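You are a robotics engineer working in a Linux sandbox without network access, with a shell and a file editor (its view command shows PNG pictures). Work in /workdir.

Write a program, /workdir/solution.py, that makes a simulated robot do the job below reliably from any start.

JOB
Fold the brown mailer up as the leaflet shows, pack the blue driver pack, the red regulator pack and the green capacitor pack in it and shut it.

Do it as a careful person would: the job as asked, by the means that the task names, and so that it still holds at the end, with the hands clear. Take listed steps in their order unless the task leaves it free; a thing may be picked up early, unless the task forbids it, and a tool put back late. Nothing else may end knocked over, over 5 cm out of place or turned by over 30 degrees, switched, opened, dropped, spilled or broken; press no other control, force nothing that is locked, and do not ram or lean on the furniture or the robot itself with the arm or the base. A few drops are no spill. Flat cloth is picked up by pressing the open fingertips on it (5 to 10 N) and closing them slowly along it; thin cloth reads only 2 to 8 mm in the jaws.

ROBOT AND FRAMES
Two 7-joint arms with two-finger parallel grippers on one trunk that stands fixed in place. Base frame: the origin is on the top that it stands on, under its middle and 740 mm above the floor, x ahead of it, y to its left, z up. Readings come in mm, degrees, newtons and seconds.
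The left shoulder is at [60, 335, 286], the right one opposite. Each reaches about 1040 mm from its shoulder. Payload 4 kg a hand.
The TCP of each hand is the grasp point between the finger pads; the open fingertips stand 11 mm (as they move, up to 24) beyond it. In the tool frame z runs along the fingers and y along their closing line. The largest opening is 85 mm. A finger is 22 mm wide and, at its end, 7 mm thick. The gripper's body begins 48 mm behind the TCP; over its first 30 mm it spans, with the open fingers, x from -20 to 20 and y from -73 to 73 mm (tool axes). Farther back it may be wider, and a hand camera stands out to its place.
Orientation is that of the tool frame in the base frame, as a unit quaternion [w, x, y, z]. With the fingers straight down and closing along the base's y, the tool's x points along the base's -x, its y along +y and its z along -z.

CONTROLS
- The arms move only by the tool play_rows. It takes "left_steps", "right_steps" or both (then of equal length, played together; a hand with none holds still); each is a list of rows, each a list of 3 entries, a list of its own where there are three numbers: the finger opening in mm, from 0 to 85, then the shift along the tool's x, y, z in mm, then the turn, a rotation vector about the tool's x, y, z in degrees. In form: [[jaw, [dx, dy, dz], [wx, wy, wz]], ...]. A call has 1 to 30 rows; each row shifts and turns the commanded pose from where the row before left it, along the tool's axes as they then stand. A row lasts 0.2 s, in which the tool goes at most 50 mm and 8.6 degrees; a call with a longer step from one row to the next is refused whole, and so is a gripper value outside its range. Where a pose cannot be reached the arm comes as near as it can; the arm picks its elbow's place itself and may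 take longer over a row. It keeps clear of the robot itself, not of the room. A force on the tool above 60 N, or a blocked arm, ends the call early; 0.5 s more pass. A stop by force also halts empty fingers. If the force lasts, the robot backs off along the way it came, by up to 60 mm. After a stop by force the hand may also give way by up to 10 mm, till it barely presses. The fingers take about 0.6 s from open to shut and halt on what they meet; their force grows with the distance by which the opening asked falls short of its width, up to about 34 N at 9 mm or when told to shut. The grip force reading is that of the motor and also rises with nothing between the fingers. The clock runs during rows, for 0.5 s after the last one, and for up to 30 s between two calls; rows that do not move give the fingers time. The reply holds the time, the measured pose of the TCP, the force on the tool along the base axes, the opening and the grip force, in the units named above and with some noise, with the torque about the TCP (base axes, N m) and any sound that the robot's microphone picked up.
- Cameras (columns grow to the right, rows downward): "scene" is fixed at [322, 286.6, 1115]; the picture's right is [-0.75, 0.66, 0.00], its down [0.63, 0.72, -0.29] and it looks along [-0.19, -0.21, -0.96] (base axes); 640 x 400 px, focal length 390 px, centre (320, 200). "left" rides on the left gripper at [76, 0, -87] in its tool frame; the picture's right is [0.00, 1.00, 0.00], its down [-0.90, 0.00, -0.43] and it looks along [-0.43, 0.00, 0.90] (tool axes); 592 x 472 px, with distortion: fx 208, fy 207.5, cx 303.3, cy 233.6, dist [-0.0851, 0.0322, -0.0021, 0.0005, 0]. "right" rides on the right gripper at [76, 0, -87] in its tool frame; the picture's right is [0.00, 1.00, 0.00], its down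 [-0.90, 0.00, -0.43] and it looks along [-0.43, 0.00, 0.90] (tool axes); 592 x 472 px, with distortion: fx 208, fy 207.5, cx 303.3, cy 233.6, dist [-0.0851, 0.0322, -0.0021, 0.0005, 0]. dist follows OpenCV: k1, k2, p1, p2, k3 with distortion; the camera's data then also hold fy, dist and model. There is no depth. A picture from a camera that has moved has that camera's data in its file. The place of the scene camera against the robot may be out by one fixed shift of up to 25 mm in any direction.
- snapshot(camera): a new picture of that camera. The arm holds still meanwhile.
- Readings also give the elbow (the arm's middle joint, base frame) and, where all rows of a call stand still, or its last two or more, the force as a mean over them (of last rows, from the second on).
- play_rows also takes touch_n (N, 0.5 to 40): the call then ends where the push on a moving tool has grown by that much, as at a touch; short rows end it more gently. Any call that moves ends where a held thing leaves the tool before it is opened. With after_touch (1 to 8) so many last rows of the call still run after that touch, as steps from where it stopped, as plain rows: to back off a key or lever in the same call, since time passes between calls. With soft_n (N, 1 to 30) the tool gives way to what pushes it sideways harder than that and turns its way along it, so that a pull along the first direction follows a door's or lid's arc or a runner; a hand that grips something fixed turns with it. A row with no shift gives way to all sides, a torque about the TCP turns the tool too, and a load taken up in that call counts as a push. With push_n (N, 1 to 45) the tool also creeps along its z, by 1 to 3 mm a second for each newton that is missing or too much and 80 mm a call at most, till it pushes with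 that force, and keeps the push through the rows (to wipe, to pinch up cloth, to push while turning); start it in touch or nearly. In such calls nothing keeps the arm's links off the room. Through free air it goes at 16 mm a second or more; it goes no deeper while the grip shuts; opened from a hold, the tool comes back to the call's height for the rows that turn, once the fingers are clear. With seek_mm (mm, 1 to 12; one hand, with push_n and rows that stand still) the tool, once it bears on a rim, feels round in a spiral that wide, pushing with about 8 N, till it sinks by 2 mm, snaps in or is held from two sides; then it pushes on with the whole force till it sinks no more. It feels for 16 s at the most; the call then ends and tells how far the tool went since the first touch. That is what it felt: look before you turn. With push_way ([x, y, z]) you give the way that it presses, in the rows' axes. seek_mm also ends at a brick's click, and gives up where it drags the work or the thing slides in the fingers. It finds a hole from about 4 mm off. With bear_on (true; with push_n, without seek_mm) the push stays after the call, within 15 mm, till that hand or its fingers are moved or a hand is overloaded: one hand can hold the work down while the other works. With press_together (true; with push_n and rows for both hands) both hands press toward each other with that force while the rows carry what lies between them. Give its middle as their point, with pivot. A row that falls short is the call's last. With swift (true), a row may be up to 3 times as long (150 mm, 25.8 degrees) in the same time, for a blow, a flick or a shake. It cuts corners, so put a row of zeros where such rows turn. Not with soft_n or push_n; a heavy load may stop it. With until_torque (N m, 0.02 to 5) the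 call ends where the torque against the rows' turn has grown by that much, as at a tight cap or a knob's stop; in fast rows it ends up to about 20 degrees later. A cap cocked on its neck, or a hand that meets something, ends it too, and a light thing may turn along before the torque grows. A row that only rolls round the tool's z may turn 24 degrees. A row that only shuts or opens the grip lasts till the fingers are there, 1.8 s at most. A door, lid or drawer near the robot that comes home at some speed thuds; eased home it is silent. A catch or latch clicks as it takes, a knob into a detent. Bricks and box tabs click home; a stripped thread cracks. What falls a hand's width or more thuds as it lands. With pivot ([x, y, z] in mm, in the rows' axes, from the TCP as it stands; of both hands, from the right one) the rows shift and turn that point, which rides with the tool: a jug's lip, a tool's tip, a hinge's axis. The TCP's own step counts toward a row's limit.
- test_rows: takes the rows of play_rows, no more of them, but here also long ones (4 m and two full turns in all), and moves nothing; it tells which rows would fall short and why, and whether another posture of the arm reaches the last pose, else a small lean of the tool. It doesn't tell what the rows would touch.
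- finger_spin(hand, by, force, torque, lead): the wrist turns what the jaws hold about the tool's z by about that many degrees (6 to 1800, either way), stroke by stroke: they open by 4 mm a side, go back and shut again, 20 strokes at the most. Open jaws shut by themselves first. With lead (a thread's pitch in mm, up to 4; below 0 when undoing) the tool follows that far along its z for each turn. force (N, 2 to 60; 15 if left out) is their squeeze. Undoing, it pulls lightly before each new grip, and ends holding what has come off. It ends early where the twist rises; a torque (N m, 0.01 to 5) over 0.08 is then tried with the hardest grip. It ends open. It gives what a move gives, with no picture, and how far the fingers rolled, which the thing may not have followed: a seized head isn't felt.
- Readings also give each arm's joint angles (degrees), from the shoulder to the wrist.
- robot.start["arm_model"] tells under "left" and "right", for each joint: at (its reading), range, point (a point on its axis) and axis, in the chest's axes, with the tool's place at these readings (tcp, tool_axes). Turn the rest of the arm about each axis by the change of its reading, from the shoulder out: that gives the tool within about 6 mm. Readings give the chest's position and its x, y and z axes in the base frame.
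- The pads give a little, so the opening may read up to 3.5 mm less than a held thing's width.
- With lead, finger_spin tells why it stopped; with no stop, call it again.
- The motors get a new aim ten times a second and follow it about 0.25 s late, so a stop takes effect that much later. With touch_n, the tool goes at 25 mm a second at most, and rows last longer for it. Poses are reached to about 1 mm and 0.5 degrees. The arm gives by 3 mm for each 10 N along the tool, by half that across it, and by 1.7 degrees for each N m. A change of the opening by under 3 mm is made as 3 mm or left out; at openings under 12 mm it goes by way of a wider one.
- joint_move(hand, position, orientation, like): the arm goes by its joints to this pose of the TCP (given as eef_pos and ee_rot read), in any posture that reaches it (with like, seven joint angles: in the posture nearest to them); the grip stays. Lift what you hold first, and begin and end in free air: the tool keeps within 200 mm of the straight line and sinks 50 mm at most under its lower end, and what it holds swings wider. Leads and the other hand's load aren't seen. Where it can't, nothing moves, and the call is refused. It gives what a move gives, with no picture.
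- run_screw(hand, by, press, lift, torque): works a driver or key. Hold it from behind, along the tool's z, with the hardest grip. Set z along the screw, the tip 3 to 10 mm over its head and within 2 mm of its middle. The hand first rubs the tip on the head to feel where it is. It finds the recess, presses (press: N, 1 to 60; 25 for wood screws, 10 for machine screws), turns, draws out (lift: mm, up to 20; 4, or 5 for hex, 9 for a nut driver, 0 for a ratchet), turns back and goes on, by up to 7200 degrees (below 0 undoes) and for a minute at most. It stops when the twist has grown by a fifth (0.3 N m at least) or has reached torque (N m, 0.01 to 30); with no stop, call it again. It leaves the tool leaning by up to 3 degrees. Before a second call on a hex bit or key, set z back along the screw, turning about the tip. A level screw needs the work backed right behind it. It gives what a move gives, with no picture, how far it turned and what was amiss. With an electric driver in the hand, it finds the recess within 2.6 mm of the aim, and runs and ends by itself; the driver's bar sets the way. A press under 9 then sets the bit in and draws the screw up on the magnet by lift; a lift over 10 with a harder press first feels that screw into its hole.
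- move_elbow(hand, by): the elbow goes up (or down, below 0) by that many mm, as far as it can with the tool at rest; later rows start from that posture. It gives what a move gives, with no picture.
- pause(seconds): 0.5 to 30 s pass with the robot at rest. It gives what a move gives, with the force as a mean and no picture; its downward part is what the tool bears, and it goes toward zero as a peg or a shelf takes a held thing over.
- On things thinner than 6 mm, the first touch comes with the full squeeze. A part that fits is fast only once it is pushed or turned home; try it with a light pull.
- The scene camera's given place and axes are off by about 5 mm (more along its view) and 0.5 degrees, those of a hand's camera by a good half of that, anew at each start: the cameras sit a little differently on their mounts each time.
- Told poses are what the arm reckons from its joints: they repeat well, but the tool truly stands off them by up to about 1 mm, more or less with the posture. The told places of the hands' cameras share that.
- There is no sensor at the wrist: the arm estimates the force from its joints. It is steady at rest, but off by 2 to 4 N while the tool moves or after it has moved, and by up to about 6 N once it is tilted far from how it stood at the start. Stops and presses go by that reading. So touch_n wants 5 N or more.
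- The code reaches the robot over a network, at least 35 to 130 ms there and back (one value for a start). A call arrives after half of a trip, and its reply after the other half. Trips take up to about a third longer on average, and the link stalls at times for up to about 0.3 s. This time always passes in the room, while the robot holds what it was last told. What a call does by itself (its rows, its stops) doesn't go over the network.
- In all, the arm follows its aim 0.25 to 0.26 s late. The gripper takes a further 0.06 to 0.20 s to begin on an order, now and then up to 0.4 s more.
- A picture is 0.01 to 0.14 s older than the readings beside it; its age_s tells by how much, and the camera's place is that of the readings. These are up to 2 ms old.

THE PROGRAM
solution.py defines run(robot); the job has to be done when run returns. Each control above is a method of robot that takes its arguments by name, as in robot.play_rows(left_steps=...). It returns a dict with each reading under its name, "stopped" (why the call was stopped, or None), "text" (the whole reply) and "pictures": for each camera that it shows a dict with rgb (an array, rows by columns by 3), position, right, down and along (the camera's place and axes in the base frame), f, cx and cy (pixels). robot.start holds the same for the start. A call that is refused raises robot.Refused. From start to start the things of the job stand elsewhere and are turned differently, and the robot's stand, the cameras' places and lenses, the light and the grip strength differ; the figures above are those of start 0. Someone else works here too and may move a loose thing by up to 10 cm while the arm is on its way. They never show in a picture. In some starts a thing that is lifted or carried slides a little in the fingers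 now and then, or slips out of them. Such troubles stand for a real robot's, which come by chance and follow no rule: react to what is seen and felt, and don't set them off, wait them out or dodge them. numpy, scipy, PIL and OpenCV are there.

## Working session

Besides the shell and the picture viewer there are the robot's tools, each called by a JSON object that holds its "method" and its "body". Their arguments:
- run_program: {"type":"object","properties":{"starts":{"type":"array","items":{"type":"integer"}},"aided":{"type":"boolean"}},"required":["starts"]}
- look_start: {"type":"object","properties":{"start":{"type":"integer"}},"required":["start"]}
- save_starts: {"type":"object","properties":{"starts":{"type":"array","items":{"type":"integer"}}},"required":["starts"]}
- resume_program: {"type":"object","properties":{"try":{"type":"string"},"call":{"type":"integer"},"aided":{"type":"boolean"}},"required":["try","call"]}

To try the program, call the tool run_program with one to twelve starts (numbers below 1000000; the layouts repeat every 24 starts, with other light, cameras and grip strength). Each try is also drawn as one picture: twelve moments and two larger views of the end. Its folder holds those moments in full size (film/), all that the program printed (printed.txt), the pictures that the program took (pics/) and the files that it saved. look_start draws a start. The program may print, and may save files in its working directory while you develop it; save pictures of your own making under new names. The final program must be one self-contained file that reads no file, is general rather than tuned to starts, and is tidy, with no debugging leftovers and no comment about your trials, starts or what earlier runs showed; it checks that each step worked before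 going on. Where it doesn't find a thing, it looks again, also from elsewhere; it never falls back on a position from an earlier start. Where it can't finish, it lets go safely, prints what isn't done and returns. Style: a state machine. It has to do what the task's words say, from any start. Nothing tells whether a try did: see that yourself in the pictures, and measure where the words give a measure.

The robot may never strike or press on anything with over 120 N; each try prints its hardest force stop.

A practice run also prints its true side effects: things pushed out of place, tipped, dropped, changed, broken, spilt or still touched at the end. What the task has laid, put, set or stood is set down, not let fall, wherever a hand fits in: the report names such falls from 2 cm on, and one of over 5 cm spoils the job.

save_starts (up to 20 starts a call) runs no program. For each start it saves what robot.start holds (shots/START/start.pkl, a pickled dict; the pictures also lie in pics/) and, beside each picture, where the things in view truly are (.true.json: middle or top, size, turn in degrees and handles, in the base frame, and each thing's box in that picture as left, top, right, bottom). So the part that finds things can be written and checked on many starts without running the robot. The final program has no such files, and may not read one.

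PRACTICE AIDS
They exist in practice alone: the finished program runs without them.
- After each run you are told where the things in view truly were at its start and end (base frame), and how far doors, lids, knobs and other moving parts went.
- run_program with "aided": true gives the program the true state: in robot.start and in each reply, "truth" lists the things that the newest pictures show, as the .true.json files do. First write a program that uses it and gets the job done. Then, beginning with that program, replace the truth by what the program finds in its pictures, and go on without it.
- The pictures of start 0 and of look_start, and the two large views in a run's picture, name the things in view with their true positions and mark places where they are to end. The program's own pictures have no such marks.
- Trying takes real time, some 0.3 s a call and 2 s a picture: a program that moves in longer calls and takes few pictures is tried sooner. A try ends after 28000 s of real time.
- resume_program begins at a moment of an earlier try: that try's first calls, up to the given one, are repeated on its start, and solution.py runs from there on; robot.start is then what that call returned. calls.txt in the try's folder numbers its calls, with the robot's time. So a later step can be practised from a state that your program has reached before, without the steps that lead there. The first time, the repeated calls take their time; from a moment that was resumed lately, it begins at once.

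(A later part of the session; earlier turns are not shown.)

```bash
cd /workdir; cat dev/d_bot.py dev/a_geom.py; cat dev/run.py dev/lg.sh
```

```text
# ---------------------------------------------------------------- moving the hands

class Trouble(Exception):
    """A step went otherwise than planned."""


class Hands:
    """Both arms: keeps the readings and the pose that each hand was last sent to."""

    def __init__(self, robot, arms):
        self.robot, self.arms = robot, arms
        self.reading = dict(robot.start)
        self.aim = {hand: self.pose(hand) for hand in HANDS}
        self.laden, self.clicks, self.overloaded = False, 0, None

    def pose(self, hand):
        w, x, y, z = self.reading[hand + "_ee_rot"]
        return Pose(self.reading[hand + "_eef_pos"], Rotation.from_quat([x, y, z, w]).as_matrix(),
                    np.clip(self.width(hand), 0, 85))

    def width(self, hand):
        return self.reading[hand + "_grip_width"]

    def joints(self, hand):
        return np.array(self.reading[hand + "_joint angles"], float)

    def elbow(self, hand):
        return np.array(self.reading[hand + "_elbow"], float)

    def force(self, hand):
        return np.array(self.reading[hand + "_wrist_force"], float)

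    def note(self, reply):
        self.reading.update(reply)
        self.clicks += "".join(re.findall("heard.*", reply["text"])).count("click")
        overload = re.search(r"(left|right) hand.*(passed its limit|blocked)", reply.get("stopped") or "")
        self.overloaded = overload[1] if overload else self.overloaded
        return reply

    def look(self, camera):
        return self.note(self.robot.snapshot(camera=camera))["pictures"][camera]

    def resync(self, hand):
        self.aim[hand] = self.pose(hand).moved(jaw=self.aim[hand].jaw)

    def rows(self, hand, poses):
        rows, last = [], self.aim[hand]
        for pose in poses:
            spin = Rotation.from_matrix(last.axes.T @ pose.axes).as_rotvec()
            rows.append([pose.jaw, (last.axes.T @ (pose.at - last.at)).tolist(), np.degrees(spin).tolist()])
            last = pose
        return rows

    def ready(self, hand, poses):
        """A hand that turns lets its elbow sink toward the things on the table. This raises a sunken elbow,
        and tells how many of the poses one call may take before the elbow is seen to again."""
        turned = np.cumsum([angle_between(a, b) for a, b in zip([self.aim[hand], *poses], poses[:30])])
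        sag = self.arms[hand].sag(self.pose(hand), self.elbow(hand))
        if turned[-1] > 10 and sag > 50:
            self.note(self.robot.move_elbow(hand=hand, by=sag))
        return max(int(np.searchsorted(turned, 55)), 6)

    def play(self, paths, step=45.0, swing=8.0, **options):
        """Moves the hands along their paths together; returns why that was stopped, or None. Card
        that slips off the fingertips stops a call too: then the rest of the path is taken up again."""
        poses = {hand: spread(self.aim[hand], path, step, swing) for hand, path in paths.items()}
        count = max(len(p) for p in poses.values())
        poses = {hand: p + p[-1:] * (count - len(p)) for hand, p in poses.items()}
        while count:
            length = min(count, *[self.ready(hand, p) for hand, p in poses.items()])
            part = {hand: p[:length] for hand, p in poses.items()}
            steps = {hand + "_steps": self.rows(hand, p) for hand, p in part.items()}
            stopped = self.note(self.robot.play_rows(**steps, **options))["stopped"]
            row = re.search(r"row (\d+)", stopped or "")
            done = min(int(row[1]), length) if row else length
            self.aim.update({hand: p[done - 1] for hand, p in part.items()})
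            short = [hand for hand in part if np.linalg.norm(self.pose(hand).at - self.aim[hand].at) > 25]
            if stopped or short:
                aims = dict(self.aim)
                for hand in HANDS:
                    self.resync(hand)
                if self.laden or "left the tool" not in (stopped or ""):
                    return stopped or f"the {short[0]} arm fell short"
                for hand in HANDS:
                    if hand not in paths and np.linalg.norm(aims[hand].at - self.aim[hand].at) > 2:
                        self.go(hand, [aims[hand]])
                return self.play({hand: p[done:] or p[-1:] for hand, p in poses.items()}, step, swing, **options)
            poses, count = {hand: p[done:] for hand, p in poses.items()}, count - done
        return None

    def go(self, hand, path, step=45.0, swing=8.0):
        stopped = self.play({hand: path}, step, swing)
        if stopped:
            raise Trouble(stopped)

    def joints_allow(self, hand, path):
        poses = [path[i] for i in np.unique(np.linspace(0, len(path) - 1, 30).astype(int))]
        text = self.robot.test_rows(**{hand + "_steps": self.rows(hand, poses)})["text"]
        return all(float(miss) <= 4 for miss in re.findall(r"short by ([\d.]+) mm", text))

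    def joint_move(self, hand, pose, like):
        x, y, z, w = Rotation.from_matrix(pose.axes).as_quat().tolist()
        try:
            reply = self.robot.joint_move(hand=hand, position=pose.at.tolist(), orientation=[w, x, y, z],
                                          like=[float(angle) for angle in like])
        except self.robot.Refused as refusal:
            raise Trouble(str(refusal)) from refusal
        self.note(reply)
        self.resync(hand)
        if reply["stopped"]:
            raise Trouble(reply["stopped"])
import re
from collections import Counter
from itertools import groupby, product

import cv2
import numpy as np
from scipy import ndimage, sparse
from scipy.sparse.csgraph import dijkstra
from scipy.spatial import cKDTree
from scipy.spatial.transform import Rotation

HANDS = ("left", "right")
OTHER = {"left": "right", "right": "left"}
SIDE = {"left": 1, "right": -1}
EX, EY, EZ = np.eye(3)


# ---------------------------------------------------------------- geometry

def vec(*values):
    return np.array(values, float)


def unit(v):
    return np.asarray(v, float) / np.linalg.norm(v)


def dot(a, b):
    return a[..., 0] * b[..., 0] + a[..., 1] * b[..., 1] + a[..., 2] * b[..., 2]


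def turn(axis, degrees):
    return Rotation.from_rotvec(unit(axis) * np.radians(degrees)).as_matrix()


def cos(degrees):
    return np.cos(np.radians(degrees))


def sin(degrees):
    return np.sin(np.radians(degrees))


def wrap(degrees):
    return degrees - 360.0 * np.rint(degrees / 360.0)


def upright(camera_side):
    """Tool orientation with the fingers straight down and the camera on the given side."""
    x = unit([camera_side[0], camera_side[1], 0.0])
    return np.column_stack([x, np.cross(-EZ, x), -EZ])


def lean(toward, degrees):
    """Rotation that tips the wrist of an upright hand toward a level direction."""
    return turn(np.cross(EZ, toward), degrees)


class Place:
    """A frame lying on the table: origin and turn about the vertical."""

    def __init__(self, x, y, yaw):
        self.x, self.y, self.yaw = float(x), float(y), float(yaw)
        self.origin = vec(x, y, 0)
        self.axes = turn(EZ, yaw)

    def to_base(self, points):
        return np.asarray(points, float) @ self.axes.T + self.origin

    def from_base(self, points):
        return (np.asarray(points, float) - self.origin) @ self.axes

    def poses(self, path):
        return [Pose(self.to_base(p.at), self.axes @ p.axes, p.jaw, p.rows) for p in path]

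    def near(self, other, distance, degrees):
        return np.linalg.norm(self.origin - other.origin) < distance and abs(wrap(self.yaw - other.yaw)) < degrees

    def __repr__(self):
        return f"({self.x:.1f}, {self.y:.1f}, {self.yaw:.1f} deg)"


class Pose:
    """A waypoint of a hand: TCP, tool axes, opening, and the least number of rows to get there."""

    def __init__(self, at, axes, jaw, rows=1):
        self.at, self.axes, self.jaw, self.rows = np.asarray(at, float), axes, float(jaw), rows

    def moved(self, shift=(0, 0, 0), jaw=None, rows=1):
        return Pose(self.at + np.asarray(shift, float), self.axes, self.jaw if jaw is None else jaw, rows)

    def back(self, distance, jaw=None, rows=1):
        return self.moved(-distance * self.axes[:, 2], jaw, rows)

    def raised(self, height):
        return self.moved((0, 0, max(0.0, height - self.at[2])))

    def swung(self, axis, centre, degrees, rows=1):
        spin = turn(axis, degrees)
        return Pose(centre + spin @ (self.at - centre), spin @ self.axes, self.jaw, rows)

    def kept(self, seconds):
        return self.moved(rows=round(5 * seconds))


FINGER_HALF_WIDTH = 11.0
FINGER_THICKNESS = 7.5


def tip_reach(jaw):
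    """How far the fingertips stand beyond the TCP at this opening."""
    return np.sqrt(57.15 ** 2 - (jaw / 2 - 5.3) ** 2) - 32.9


def tip_corners(axes, jaw, finger=None):
    """Corners of the fingertips' ends from the TCP; `finger` is a direction that picks one of the two."""
    sides = (-1, 1) if finger is None else (np.sign(axes[:, 1] @ finger),)
    corners = [(sx * FINGER_HALF_WIDTH, sy * (jaw / 2 + t), tip_reach(jaw))
               for sx in (-1, 1) for sy in sides for t in (0, FINGER_THICKNESS)]
    return np.array(corners) @ axes.T


def tip_at(point, axes, jaw=0.0, toward=(), finger=None, rows=1):
    """The pose that puts the middle of the fingertip at `point`, or, along each of the
    mutually square directions in `toward`, its foremost corner."""
    corners = tip_corners(axes, jaw, finger)
    offset = corners.mean(0)
    for direction in toward:
        offset = offset + direction * ((corners @ direction).max() - offset @ direction)
    return Pose(np.asarray(point, float) - offset, axes, jaw, rows)


def angle_between(a, b):
    return np.degrees(np.arccos(np.clip((np.sum(a.axes * b.axes) - 1) / 2, -1, 1)))


def between(a, b, share):
    spin = Rotation.from_matrix(a.axes.T @ b.axes).as_rotvec()
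    return Pose(a.at + share * (b.at - a.at), a.axes @ Rotation.from_rotvec(share * spin).as_matrix(),
                a.jaw + share * (b.jaw - a.jaw))


def spread(start, path, step, swing):
    """The path cut into steps of at most `step` mm and `swing` degrees."""
    poses = []
    for goal in path:
        angle = angle_between(start, goal)
        count = int(max(goal.rows, np.ceil(np.linalg.norm(goal.at - start.at) / step), np.ceil(angle / swing)))
        for i in range(1, count + 1):
            poses.append(between(start, goal, i / count).moved(jaw=goal.jaw))
        start = goal
    return poses

# dev wrapper: logging, truth eyes, pickled states (dev only)
import sys,os,glob,pickle,time,re,traceback,types; sys.path.insert(0,'/workdir/dev')
import numpy as np, build, rooms
S=build.load(); sys.modules['S']=S
np.set_printoptions(precision=0,suppress=True,linewidth=200)
LOG=None
def log(*a):
    global LOG
    if LOG is None: LOG=open('log.txt','w')
    print(*a,file=LOG); LOG.flush()
TN={'front wall':'front','back wall':'back','lid':'lid','tuck flap':'flap'}
for w,s in(('left',-1),('right',1)):
    for a,b in(('front ear','front ear'),('back ear','back ear'),('outer wall','outer'),('wall top','top'),('inner wall','inner'),('lid wing','wing')): TN[w+' '+a]=(b,s)
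def short(k): return {'front':'F','back':'B','lid':'L','flap':'T'}[k] if isinstance(k,str) else ''.join(w[0] for w in k[0].split())+'+-'[k[1]<0]
PN={'red':'red regulator pack','green':'green capacitor pack','blue':'blue driver pack'}
def swivel(R,h):
    w,x,y,z=R[h+'_ee_rot']; A=S.Rotation.from_quat([x,y,z,w]).as_matrix()
    sh=np.array([60,330*S.SIDE[h],286.]); w=np.array(R[h+'_eef_pos'])-309*A[:,2]; e=np.array(R[h+'_elbow'])
    a=S.unit(w-sh); l=S.unit([-a[1],a[0],0]); u=np.cross(a,l); return S.bearing((e-sh)@l,(e-sh)@u)
class Spy:
    def __init__(s,robot):
        s.r=robot; s.tag=None; s.start=robot.start; s.Refused=robot.Refused; s.truth={}; s.fresh=set(); s.t=robot.start['t']; s.job=None; s.last={}; s.verbose=0; s.n=0; s.rep=robot.start; s.note(robot.start)
    def note(s,rep):
        s.fresh=set(); s.t=rep.get('t',s.t); s.rep={**s.rep,**rep}
        for t in rep.get('truth',[]) or []:
            if isinstance(t,dict): s.truth[t['name']]=t; s.fresh.add(t['name'])
        for l in rep.get('text','').split('\n'):
            if any(w in l for w in('sound','heard','short','click','leant','hardest')): log('   >>%.0f'%s.t,l[:160])
        if rep.get('stopped'): log('   stopped %.0f:'%s.t,rep['stopped'][:150])
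    def box(s): t=s.truth['brown mailer']; return S.Place(t['centre'][0],t['centre'][1],t['yaw'])
    def pack(s,n): t=s.truth[PN[n]]; return S.Place(t['centre'][0],t['centre'][1],t['yaw'])
    def angles(s,fresh=False): return {v:s.truth['brown mailer '+k]['now'] for k,v in TN.items() if 'brown mailer '+k in (s.fresh if fresh else s.truth)}
    def st(s,tag,hands=True):
        if 'brown mailer' not in s.truth: log('%5.1f %s'%(s.t,tag)); return
        m=s.truth['brown mailer']; f=s.job.place if s.job and s.job.place else s.box(); R=s.rep
        hs=' '.join('%s%s F%s g%.0f'%(h[0].upper(),f.from_base(R[h+'_eef_pos']),np.array(R[h+'_wrist_force'])@f.axes,R[h+'_grip_width']) for h in S.HANDS if R[h+'_eef_pos'][2]<300) if hands else ''
        hs=re.sub(r'\s+',' ',hs.replace('.','')).replace('[ ','[')
        A=s.angles(); ch={k:v for k,v in A.items() if abs(v-getattr(s,'last',{}).get(k,0))>0.6 or not hands and abs(v)>0.6}; s.last={**getattr(s,'last',{}),**ch}
        log('%5.1f %s'%(s.t,tag),hs,'|%s%d,%d,%d y%d t%d|'%('' if 'brown mailer' in s.fresh else '?',*m['centre'],m['yaw'],m['tilt']),' '.join('%s=%.0f'%(short(k),v) for k,v in ch.items()),*['tab%s'%np.array2string(S.on_panel(A,('inner',d),d*240,30)[::2],precision=1) for d in(1,-1) if A.get(('inner',d),0)>70 and any(k[1]==d and k[0] in('outer','top','inner') for k in ch)])
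    def __getattr__(s,name):
        fn=getattr(s.__dict__['r'],name)
        def call(**k):
            try: rep=fn(**k)
            except s.Refused as e: log('   refused',name,str(e)[:200]); raise
            if name=='test_rows':
                if 'every row' not in rep['text']: log('   test',np.array(s.rep[list(k)[0][:-6]+'_joint angles']),rep['text'][:200])
                return rep
            before=s.rep; s.note(rep)
            if name=='move_elbow': log('   elbow %.0f %s by %.0f sw %.0f>%.0f'%(s.t,k['hand'],k['by'],swivel(before,k['hand']),swivel(s.rep,k['hand'])),np.array(s.rep[k['hand']+'_elbow']),'tcp %.1f'%np.linalg.norm(np.array(before[k['hand']+'_eef_pos'])-s.rep[k['hand']+'_eef_pos']))
            if name in('play_rows','joint_move'):
                for h in S.HANDS:
                    e=s.rep[h+'_elbow']
                    if (h+'_steps' in k or k.get('hand')==h) and (e[2]<400 or abs(e[1])>620 or e[0]<-90): log('   far elbow %.0f'%s.t,name,h,np.array(e),'sw %.0f'%swivel(s.rep,h))
            if name=='snapshot':
                s.n+=1; pic=rep['pictures'][k['camera']]; j=s.job
                pickle.dump(dict(pic=pic,camera=k['camera'],truth=dict(s.truth),fresh=set(s.fresh),t=s.t,tag=s.tag,belief=j and j.place and ((j.place.x,j.place.y,j.place.yaw),dict(j.angles)),cams=j and {h:(c.mount,c.table) for h,c in j.cameras.items()},reading={a:b for a,b in s.rep.items() if a.startswith(('left','right'))}),open('pic_%06.1f_%s.pkl'%(s.t,k['camera']),'wb'))
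            elif (s.verbose or 'push_n' in k) and name!='joint_move': s.st(name[:4])
            return rep
        return call
def dplace(p,t,sym=360): return '(%+.1f %+.1f %+.1f)'%(p.x-t.x,p.y-t.y,(p.yaw-t.yaw+sym/2)%sym-sym/2)
class TruthJob(S.Job):
    # the real job, logging its beliefs against the truth
    def inspect(s):
        spy=s.hands.robot; spy.tag=('inspect',s.outcomes); hope=s.outcomes[0]; t=time.process_time(); V=super().inspect()
        if 'brown mailer' in spy.truth:
            T=spy.angles(); log('   inspect %d views %.0fs'%(len(V),time.process_time()-t),dplace(s.place,spy.box()),'sup%.2f/%d'%s.figure().support(V),' '.join('%s=%.0f%+.0f'%(short(k),T[k],s.angles[k]-T[k]) for k in T if k in hope or abs(s.angles[k]-T[k])>3),*[n+dplace(p,spy.pack(n),180) for n,p in s.loose.items() if PN[n] in spy.fresh and np.linalg.norm(p.origin-spy.pack(n).origin)>5])
        else: log('   inspect %d views'%len(V),s.place,'sup%.2f/%d'%s.figure().support(V),' '.join('%s=%.0f'%(short(k),s.angles[k]) for k in hope))
        return V
    def confirm(s,hand):
        spy=s.hands.robot; spy.tag='see'; p=s.place
        try: super().confirm(hand)
        finally:
            if 'brown mailer' in spy.truth:
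                e=np.linalg.norm(s.place.origin-spy.box().origin)
                if e>2.5 or abs(S.wrap(s.place.yaw-spy.box().yaw))>1.5 or s.place is p: log('   confirm %.0f'%spy.t,dplace(p,spy.box()),'>',dplace(s.place,spy.box()),'kept'*(s.place is p))
    def pick(s,hand,g):
        spy=s.hands.robot; spy.tag=('pack',g.name); p=s.loose[g.name]
        try: super().pick(hand,g)
        finally: log('   pick %.0f'%spy.t,g.name,hand,'awk',g.awkwardness,'w',g.width,*([dplace(p,spy.pack(g.name),180),'>',dplace(s.loose[g.name],spy.pack(g.name),180)] if PN[g.name] in spy.truth else []),'w%.1f'%s.hands.width(hand))
    def see_packed(s,name,V):
        spy=s.hands.robot; r=super().see_packed(name,V); t=spy.truth.get(PN[name])
        log('   packed',name,r,*([s.place.from_base(t['centre']),'y%.0f'%S.wrap(t['yaw']-s.place.yaw),'t',t.get('tilt')] if t else [])); return r
    def flap_is_in(s,h):
        spy=s.hands.robot; spy.tag='tuck'; r=super().flap_is_in(h); spy.st('   tuck %s'%r); return r
    def survey(s):
        spy=s.hands.robot; spy.tag='survey'; r=super().survey()
        if 'brown mailer' in spy.truth: log('   survey',dplace(s.place,spy.box()),*[n+dplace(p,spy.pack(n),180) for n,p in s.loose.items() if PN[n] in spy.truth],'far',s.room.far)
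        return r
S.print=lambda *a:(log('!!',*a),print(*a))
def _plan(s,ways,shapes=({},)):
    t=time.process_time(); p=_plan0(s,ways,shapes)
    log('   plan %.0fs:'%(time.process_time()-t),p and ('way %d by %s'%(ways.index(p.way),p.worker),[(list(g),str(pl[-1])) for g,pl in p.drags],p.blocking)); return p
_plan0=S.Bench.plan; S.Bench.plan=_plan
def save(job,state):
    d={k:v for k,v in job.__dict__.items() if k not in('hands','holding','room')}
    if job.room and not os.path.exists('room.pkl'): pickle.dump(job.room,open('room.pkl','wb'))
    key=None
    if job.holding and len(job.holding)==1:
        (h,path),=job.holding.items()
        key=next(((h,n,k) for n in('DEEP_PINCHES','SHALLOW_PINCHES') for k,v in getattr(S,n).items() if v is path),(h,None,path))
    spy=job.hands.robot
    pickle.dump((d,key,job.hands.aim,state,spy.truth,{k:v for k,v in spy.rep.items() if k not in('pictures','arm_model')}),open('state_%06.1f.pkl'%spy.t,'wb'))
def begin(robot,cls=TruthJob,resume=None):
    spy=Spy(robot); state='survey'
    if resume:
        fs=glob.glob('/workdir/runs/%s/state_*.pkl'%resume); f=min(fs,key=lambda f:abs(float(f.split('_')[-1][:-4])-spy.t)); log('resume',f,spy.t); resume=f.split('/')[-2]
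        d,key,aim,state,truth,rep=pickle.load(open(f,'rb'))
        job=cls.__new__(cls); job.__dict__.update(d); job.room=pickle.load(open('/workdir/runs/%s/room.pkl'%resume,'rb')); spy.start={**rep,**robot.start}; spy.rep=spy.start; spy.truth={**truth,**spy.truth}
        st=pickle.load(open('/workdir/shots/%d/start.pkl'%job.layout,'rb')); job.arms={h:S.Arm(h,st) for h in S.HANDS}
        job.hands=S.Hands(spy,job.arms); job.hands.aim=aim; job.aimed_at={}
        job.packed=set(job.packed)
        job.holding=key and {key[0]:getattr(S,key[1])[key[2]] if key[1] else key[2]}
    else:
        job=cls(spy)
        e=np.array(robot.start['left_eef_pos'])
        job.layout=min(range(24),key=lambda i:np.linalg.norm(np.array(START[i])-[*e,*robot.start['right_eef_pos']]))
    spy.job=job
    return job,state,spy
def drive(job,state,until='done',verbose=(),troubles=6):
    spy=job.hands.robot; n=0; t=-9
    while state!=until and state!='done':
        n+=state=='recover'
        if n>troubles: log('too many troubles'); break
        if spy.t>t: save(job,state); spy.st('== '+state,state=='recover'); t=spy.t
        spy.verbose=state in verbose or verbose=='all'
        try: state=job.advance(state)
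        except Exception: log(traceback.format_exc()); break
    save(job,state); spy.st('== end '+state,False); log('mem %d MB cpu %.0f'%(__import__('resource').getrusage(0).ru_maxrss/1024,time.process_time())); return state
START=pickle.load(open('/workdir/dev/starts.pkl','rb'))
#!/bin/bash
# usage: lg.sh RUN_startN [from-time] ; compact log
d=$(ls -d /workdir/runs/$1*|tail -1); grep -v "stopped.*as much as was asked" $d/log.txt | awk -v t0=${2:-0} -v t1=${3:-99999} '/^ *[0-9.]+ /{t=$1+0} t>=t0 && t<=t1' | sed -E 's/ (fe|be|o)[+-]=90(\+0)?//g; s/ tab\[[^]]*\]//g; s/; the commanded pose.*//; s/ [tiw][+-]=1( |$)/ /g; s/ deg\)/)/g' | cut -c1-${W:-170}
```

```bash
cd /workdir; for d in runs/0[4-7]*; do if grep -q "tuck True" $d/log.txt 2>/dev/null; then echo -n "${d##*/} "; grep -h -A1 "tuck True" $d/log.txt | sed -E 's/ (fe|be|o|w)[+-]=[0-9]+//g; s/ tab\[[^]]*\]//g; s/^ *[0-9.]+ +//' | tr '\n' ' ' | cut -c1-230; grep -h "== end" $d/log.txt | grep -o " [BLT]=[0-9]*" | tr -d '\n'; echo; fi; done 2>/dev/null | paste - - | sed -E 's/tuck True //; s/\|[0-9,]* y-?[0-9]* t0\|/|/g' | tail -50
```

```text
055_start147 L[109 -10 82] F[4 6 27] g70 R[0 -36 112] F[-0 -4 4] g41 |368,-27,2 y92 t0| L=63 T=119    stopped 847: stopped in row 15 (right hand): the held thing left the tool; the commanded pose is now the measured one 	 B=91 L=91 T=88
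055_start150 L[104 -18 83] F[-1 -0 28] g69 R[1 -36 112] F[-0 -2 4] g41 |335,-27,2 y97 t0| L=63 T=121    stopped 881: stopped in row 14 (right hand): the force on the tool changed by as much as was asked; the commanded pose now lies o	 B=90 L=88 T=92
055_start151 L[107 -11 83] F[3 2 32] g70 R[0 -35 110] F[2 -2 5] g40 |343,-33,2 y95 t0| L=65 T=122    stopped 834: stopped in row 3 (right hand): the held thing left the tool; the commanded pose is now the measured one 	 B=91 L=91 T=88
055_start166 L[111 -11 80] F[1 0 33] g70 R[0 -25 130] F[-4 -3 5] g40 | B=91 L=51 T=120    stopped 1332: stopped in row 7 (left hand): the held thing left the tool; the commanded pose is now the measured one 	 B=90 L=82 T=96
056_start168 L[1 -35 113] F[2 1 5] g39 R[109 -6 83] F[-1 -2 30] g68 |167,-58,2 y-35 t0| L=63 T=120    stopped 1132: stopped in row 5 (left hand): the held thing left the tool; the commanded pose is now the measured one 	 B=91 L=91 T=88
056_start170 L[109 -7 82] F[6 -2 16] g67 R[0 -36 112] F[3 -4 1] g40 |413,-268,2 y140 t0| L=63 T=120    stopped 1430: stopped in row 3 (right hand): the held thing left the tool; the commanded pose is now the measured one 	 B=91 L=91 T=88
056_start172 L[0 -32 113] F[1 -1 5] g41 R[107 -11 84] F[2 2 18] g68 | L=60 T=124    stopped 1043: stopped in row 4 (left hand): the held thing left the tool; the commanded pose is now the measured one 	 B=91 L=91 T=88
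056_start173 L[108 -9 82] F[3 -4 23] g70 R[0 -37 112] F[-0 -0 4] g40 | L=63 T=117    stopped 890: stopped in row 12 (right hand): the held thing left the tool; the commanded pose is now the measured one 	 B=91 L=91 T=88
056_start176 L[107 -9 82] F[2 2 32] g70 R[0 -36 109] F[-1 -0 4] g41 |303,-62,2 y100 t0| L=64 T=120    stopped 925: stopped in row 12 (right hand): the held thing left the tool; the commanded pose is now the measured one 	 B=91 L=91 T=88
056_start177 L[-1 -36 111] F[1 -3 5] g40 R[-108 -8 84] F[-0 2 26] g68 | L=64 T=119 play L[-2 -32 88] F[3 2 22] g41 R[-108 -8 83] F[-1 2 25] g69 | L=91 T=88 	 B=91 L=91 T=88
056_start190 L[-0 -35 113] F[-0 -0 6] g40 R[107 -7 84] F[2 -2 32] g70 |156,-64,2 y-36 t0| L=62 T=121 play L[-0 -32 88] F[-4 4 23] g40 R[108 -7 83] F[2 -2 31] g69 |156,-64,2 y-36 t0| L=91 T=88 	 B=91 L=91 T=88
063_start178 L[103 -22 83] F[2 1 31] g70 R[-1 -34 113] F[-2 -2 3] g41 |297,-53,2 y97 t0| B=90 L=61 T=123 play L[104 -22 83] F[3 -2 28] g70 R[-2 -32 88] F[-3 4 22] g42 |297,-53,2 y97 t0| L=91 T=88 	 B=91 L=91 T=88
063_start179 L[108 -7 82] F[-2 -1 30] g70 R[1 -34 111] F[1 -4 2] g41 | L=62 T=120    stopped 919: stopped in row 12 (right hand): the held thing left the tool; the commanded pose is now the measured one 	 B=91 L=91 T=88
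063_start180 L[109 -9 82] F[2 4 23] g69 R[-0 -37 112] F[-1 -2 6] g40 |355,-4,2 y99 t0| L=63 T=118 play L[110 -9 82] F[3 4 23] g68 R[0 -33 87] F[-2 3 21] g41 |355,-4,2 y99 t0| L=91 T=88 	 B=91 L=91 T=88
063_start181 L[109 -9 81] F[1 3 25] g71 R[1 -39 108] F[0 -4 -1] g40 |335,-25,2 y96 t0| L=66 T=114 play L[109 -9 81] F[1 2 23] g72 R[2 -38 89] F[-4 2 23] g44 |335,-25,2 y96 t0| L=91 T=88 	 B=91 L=91 T=88
063_start182 L[0 -37 110] F[1 -2 2] g40 R[-108 -8 83] F[-2 2 30] g68 | L=64 T=119 play L[1 -36 89] F[2 -2 23] g41 R[-108 -8 83] F[-2 2 29] g68 | L=91 T=88 	 B=91 L=91 T=88
063_start183 L[109 -10 82] F[2 2 20] g68 R[-0 -36 111] F[-1 -1 3] g39 |389,-54,2 y87 t0| B=91 L=63 T=123 play L[110 -10 82] F[3 1 19] g69 R[-0 -33 87] F[-3 7 23] g42 |389,-54,2 y87 t0| L=91 T=88 	 B=91 L=91 T=88
063_start185 L[110 -7 83] F[5 3 28] g68 R[-1 -36 111] F[1 -1 5] g39 |381,-35,2 y108 t0| L=64 T=121 play L[110 -7 83] F[5 3 28] g68 R[-2 -33 88] F[-4 6 22] g40 |381,-35,2 y108 t0| L=91 T=88 	 B=91 L=91 T=88
071_start229 L[107 -9 82] F[-1 2 24] g70 R[-0 -36 112] F[-1 -1 6] g40 |359,-28,2 y94 t0| L=64 T=118    stopped 878: stopped in row 4 (right hand): the held thing left the tool; the commanded pose is now the measured one 	 B=91 L=91 T=88
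071_start232 L[-1 -35 112] F[-2 -3 5] g41 R[-106 -9 83] F[-2 3 33] g69 | L=62 T=123    stopped 1088: stopped in row 4 (left hand): the held thing left the tool; the commanded pose is now the measured one 	 B=91 L=91 T=88
071_start234 L[0 -36 111] F[-2 -5 3] g40 R[-106 -7 84] F[-1 3 24] g68 | L=64 T=119 play L[-0 -33 88] F[3 4 23] g41 R[-106 -8 83] F[-1 3 25] g68 | L=91 T=88 	 B=91 L=91 T=88
071_start237 L[109 -7 82] F[-0 -2 29] g70 R[0 -34 112] F[1 -3 4] g38 | L=62 T=124    stopped 927: stopped in row 5 (right hand): the held thing left the tool; the commanded pose is now the measured one 	 B=91 L=91 T=88
071_start240 L[-108 -7 81] F[-4 -4 29] g70 R[0 -35 111] F[0 -3 4] g40 |172,-3,2 y-157 t0| L=64 T=119    stopped 1205: stopped in row 12 (right hand): the held thing left the tool; the commanded pose is now the measured one 	 B=91 L=91 T=88
071_start241 L[107 -7 84] F[2 -2 17] g68 R[0 -38 110] F[-1 -4 2] g40 |371,-297,2 y144 t0| L=64 T=118 play L[107 -6 84] F[2 -2 16] g68 R[1 -33 88] F[2 2 21] g41 |371,-297,2 y144 t0| L=91 T=88 	 B=91 L=91 T=89
071_start242 L[106 -9 83] F[1 1 16] g69 R[0 -34 114] F[0 -1 5] g41 |415,-285,2 y140 t0| B=91 L=61 T=120    stopped 1194: stopped in row 1 (right hand): the held thing left the tool; the commanded pose is now the measured one 	 B=91 L=91 T=88
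071_start244 L[1 -30 114] F[-2 1 2] g39 R[107 -18 83] F[2 1 16] g67 | B=91 L=59 T=130    stopped 1074: stopped in row 9 (left hand): the force on the tool changed by as much as was asked; the commanded pose now lie	 B=90 L=86 T=93
```

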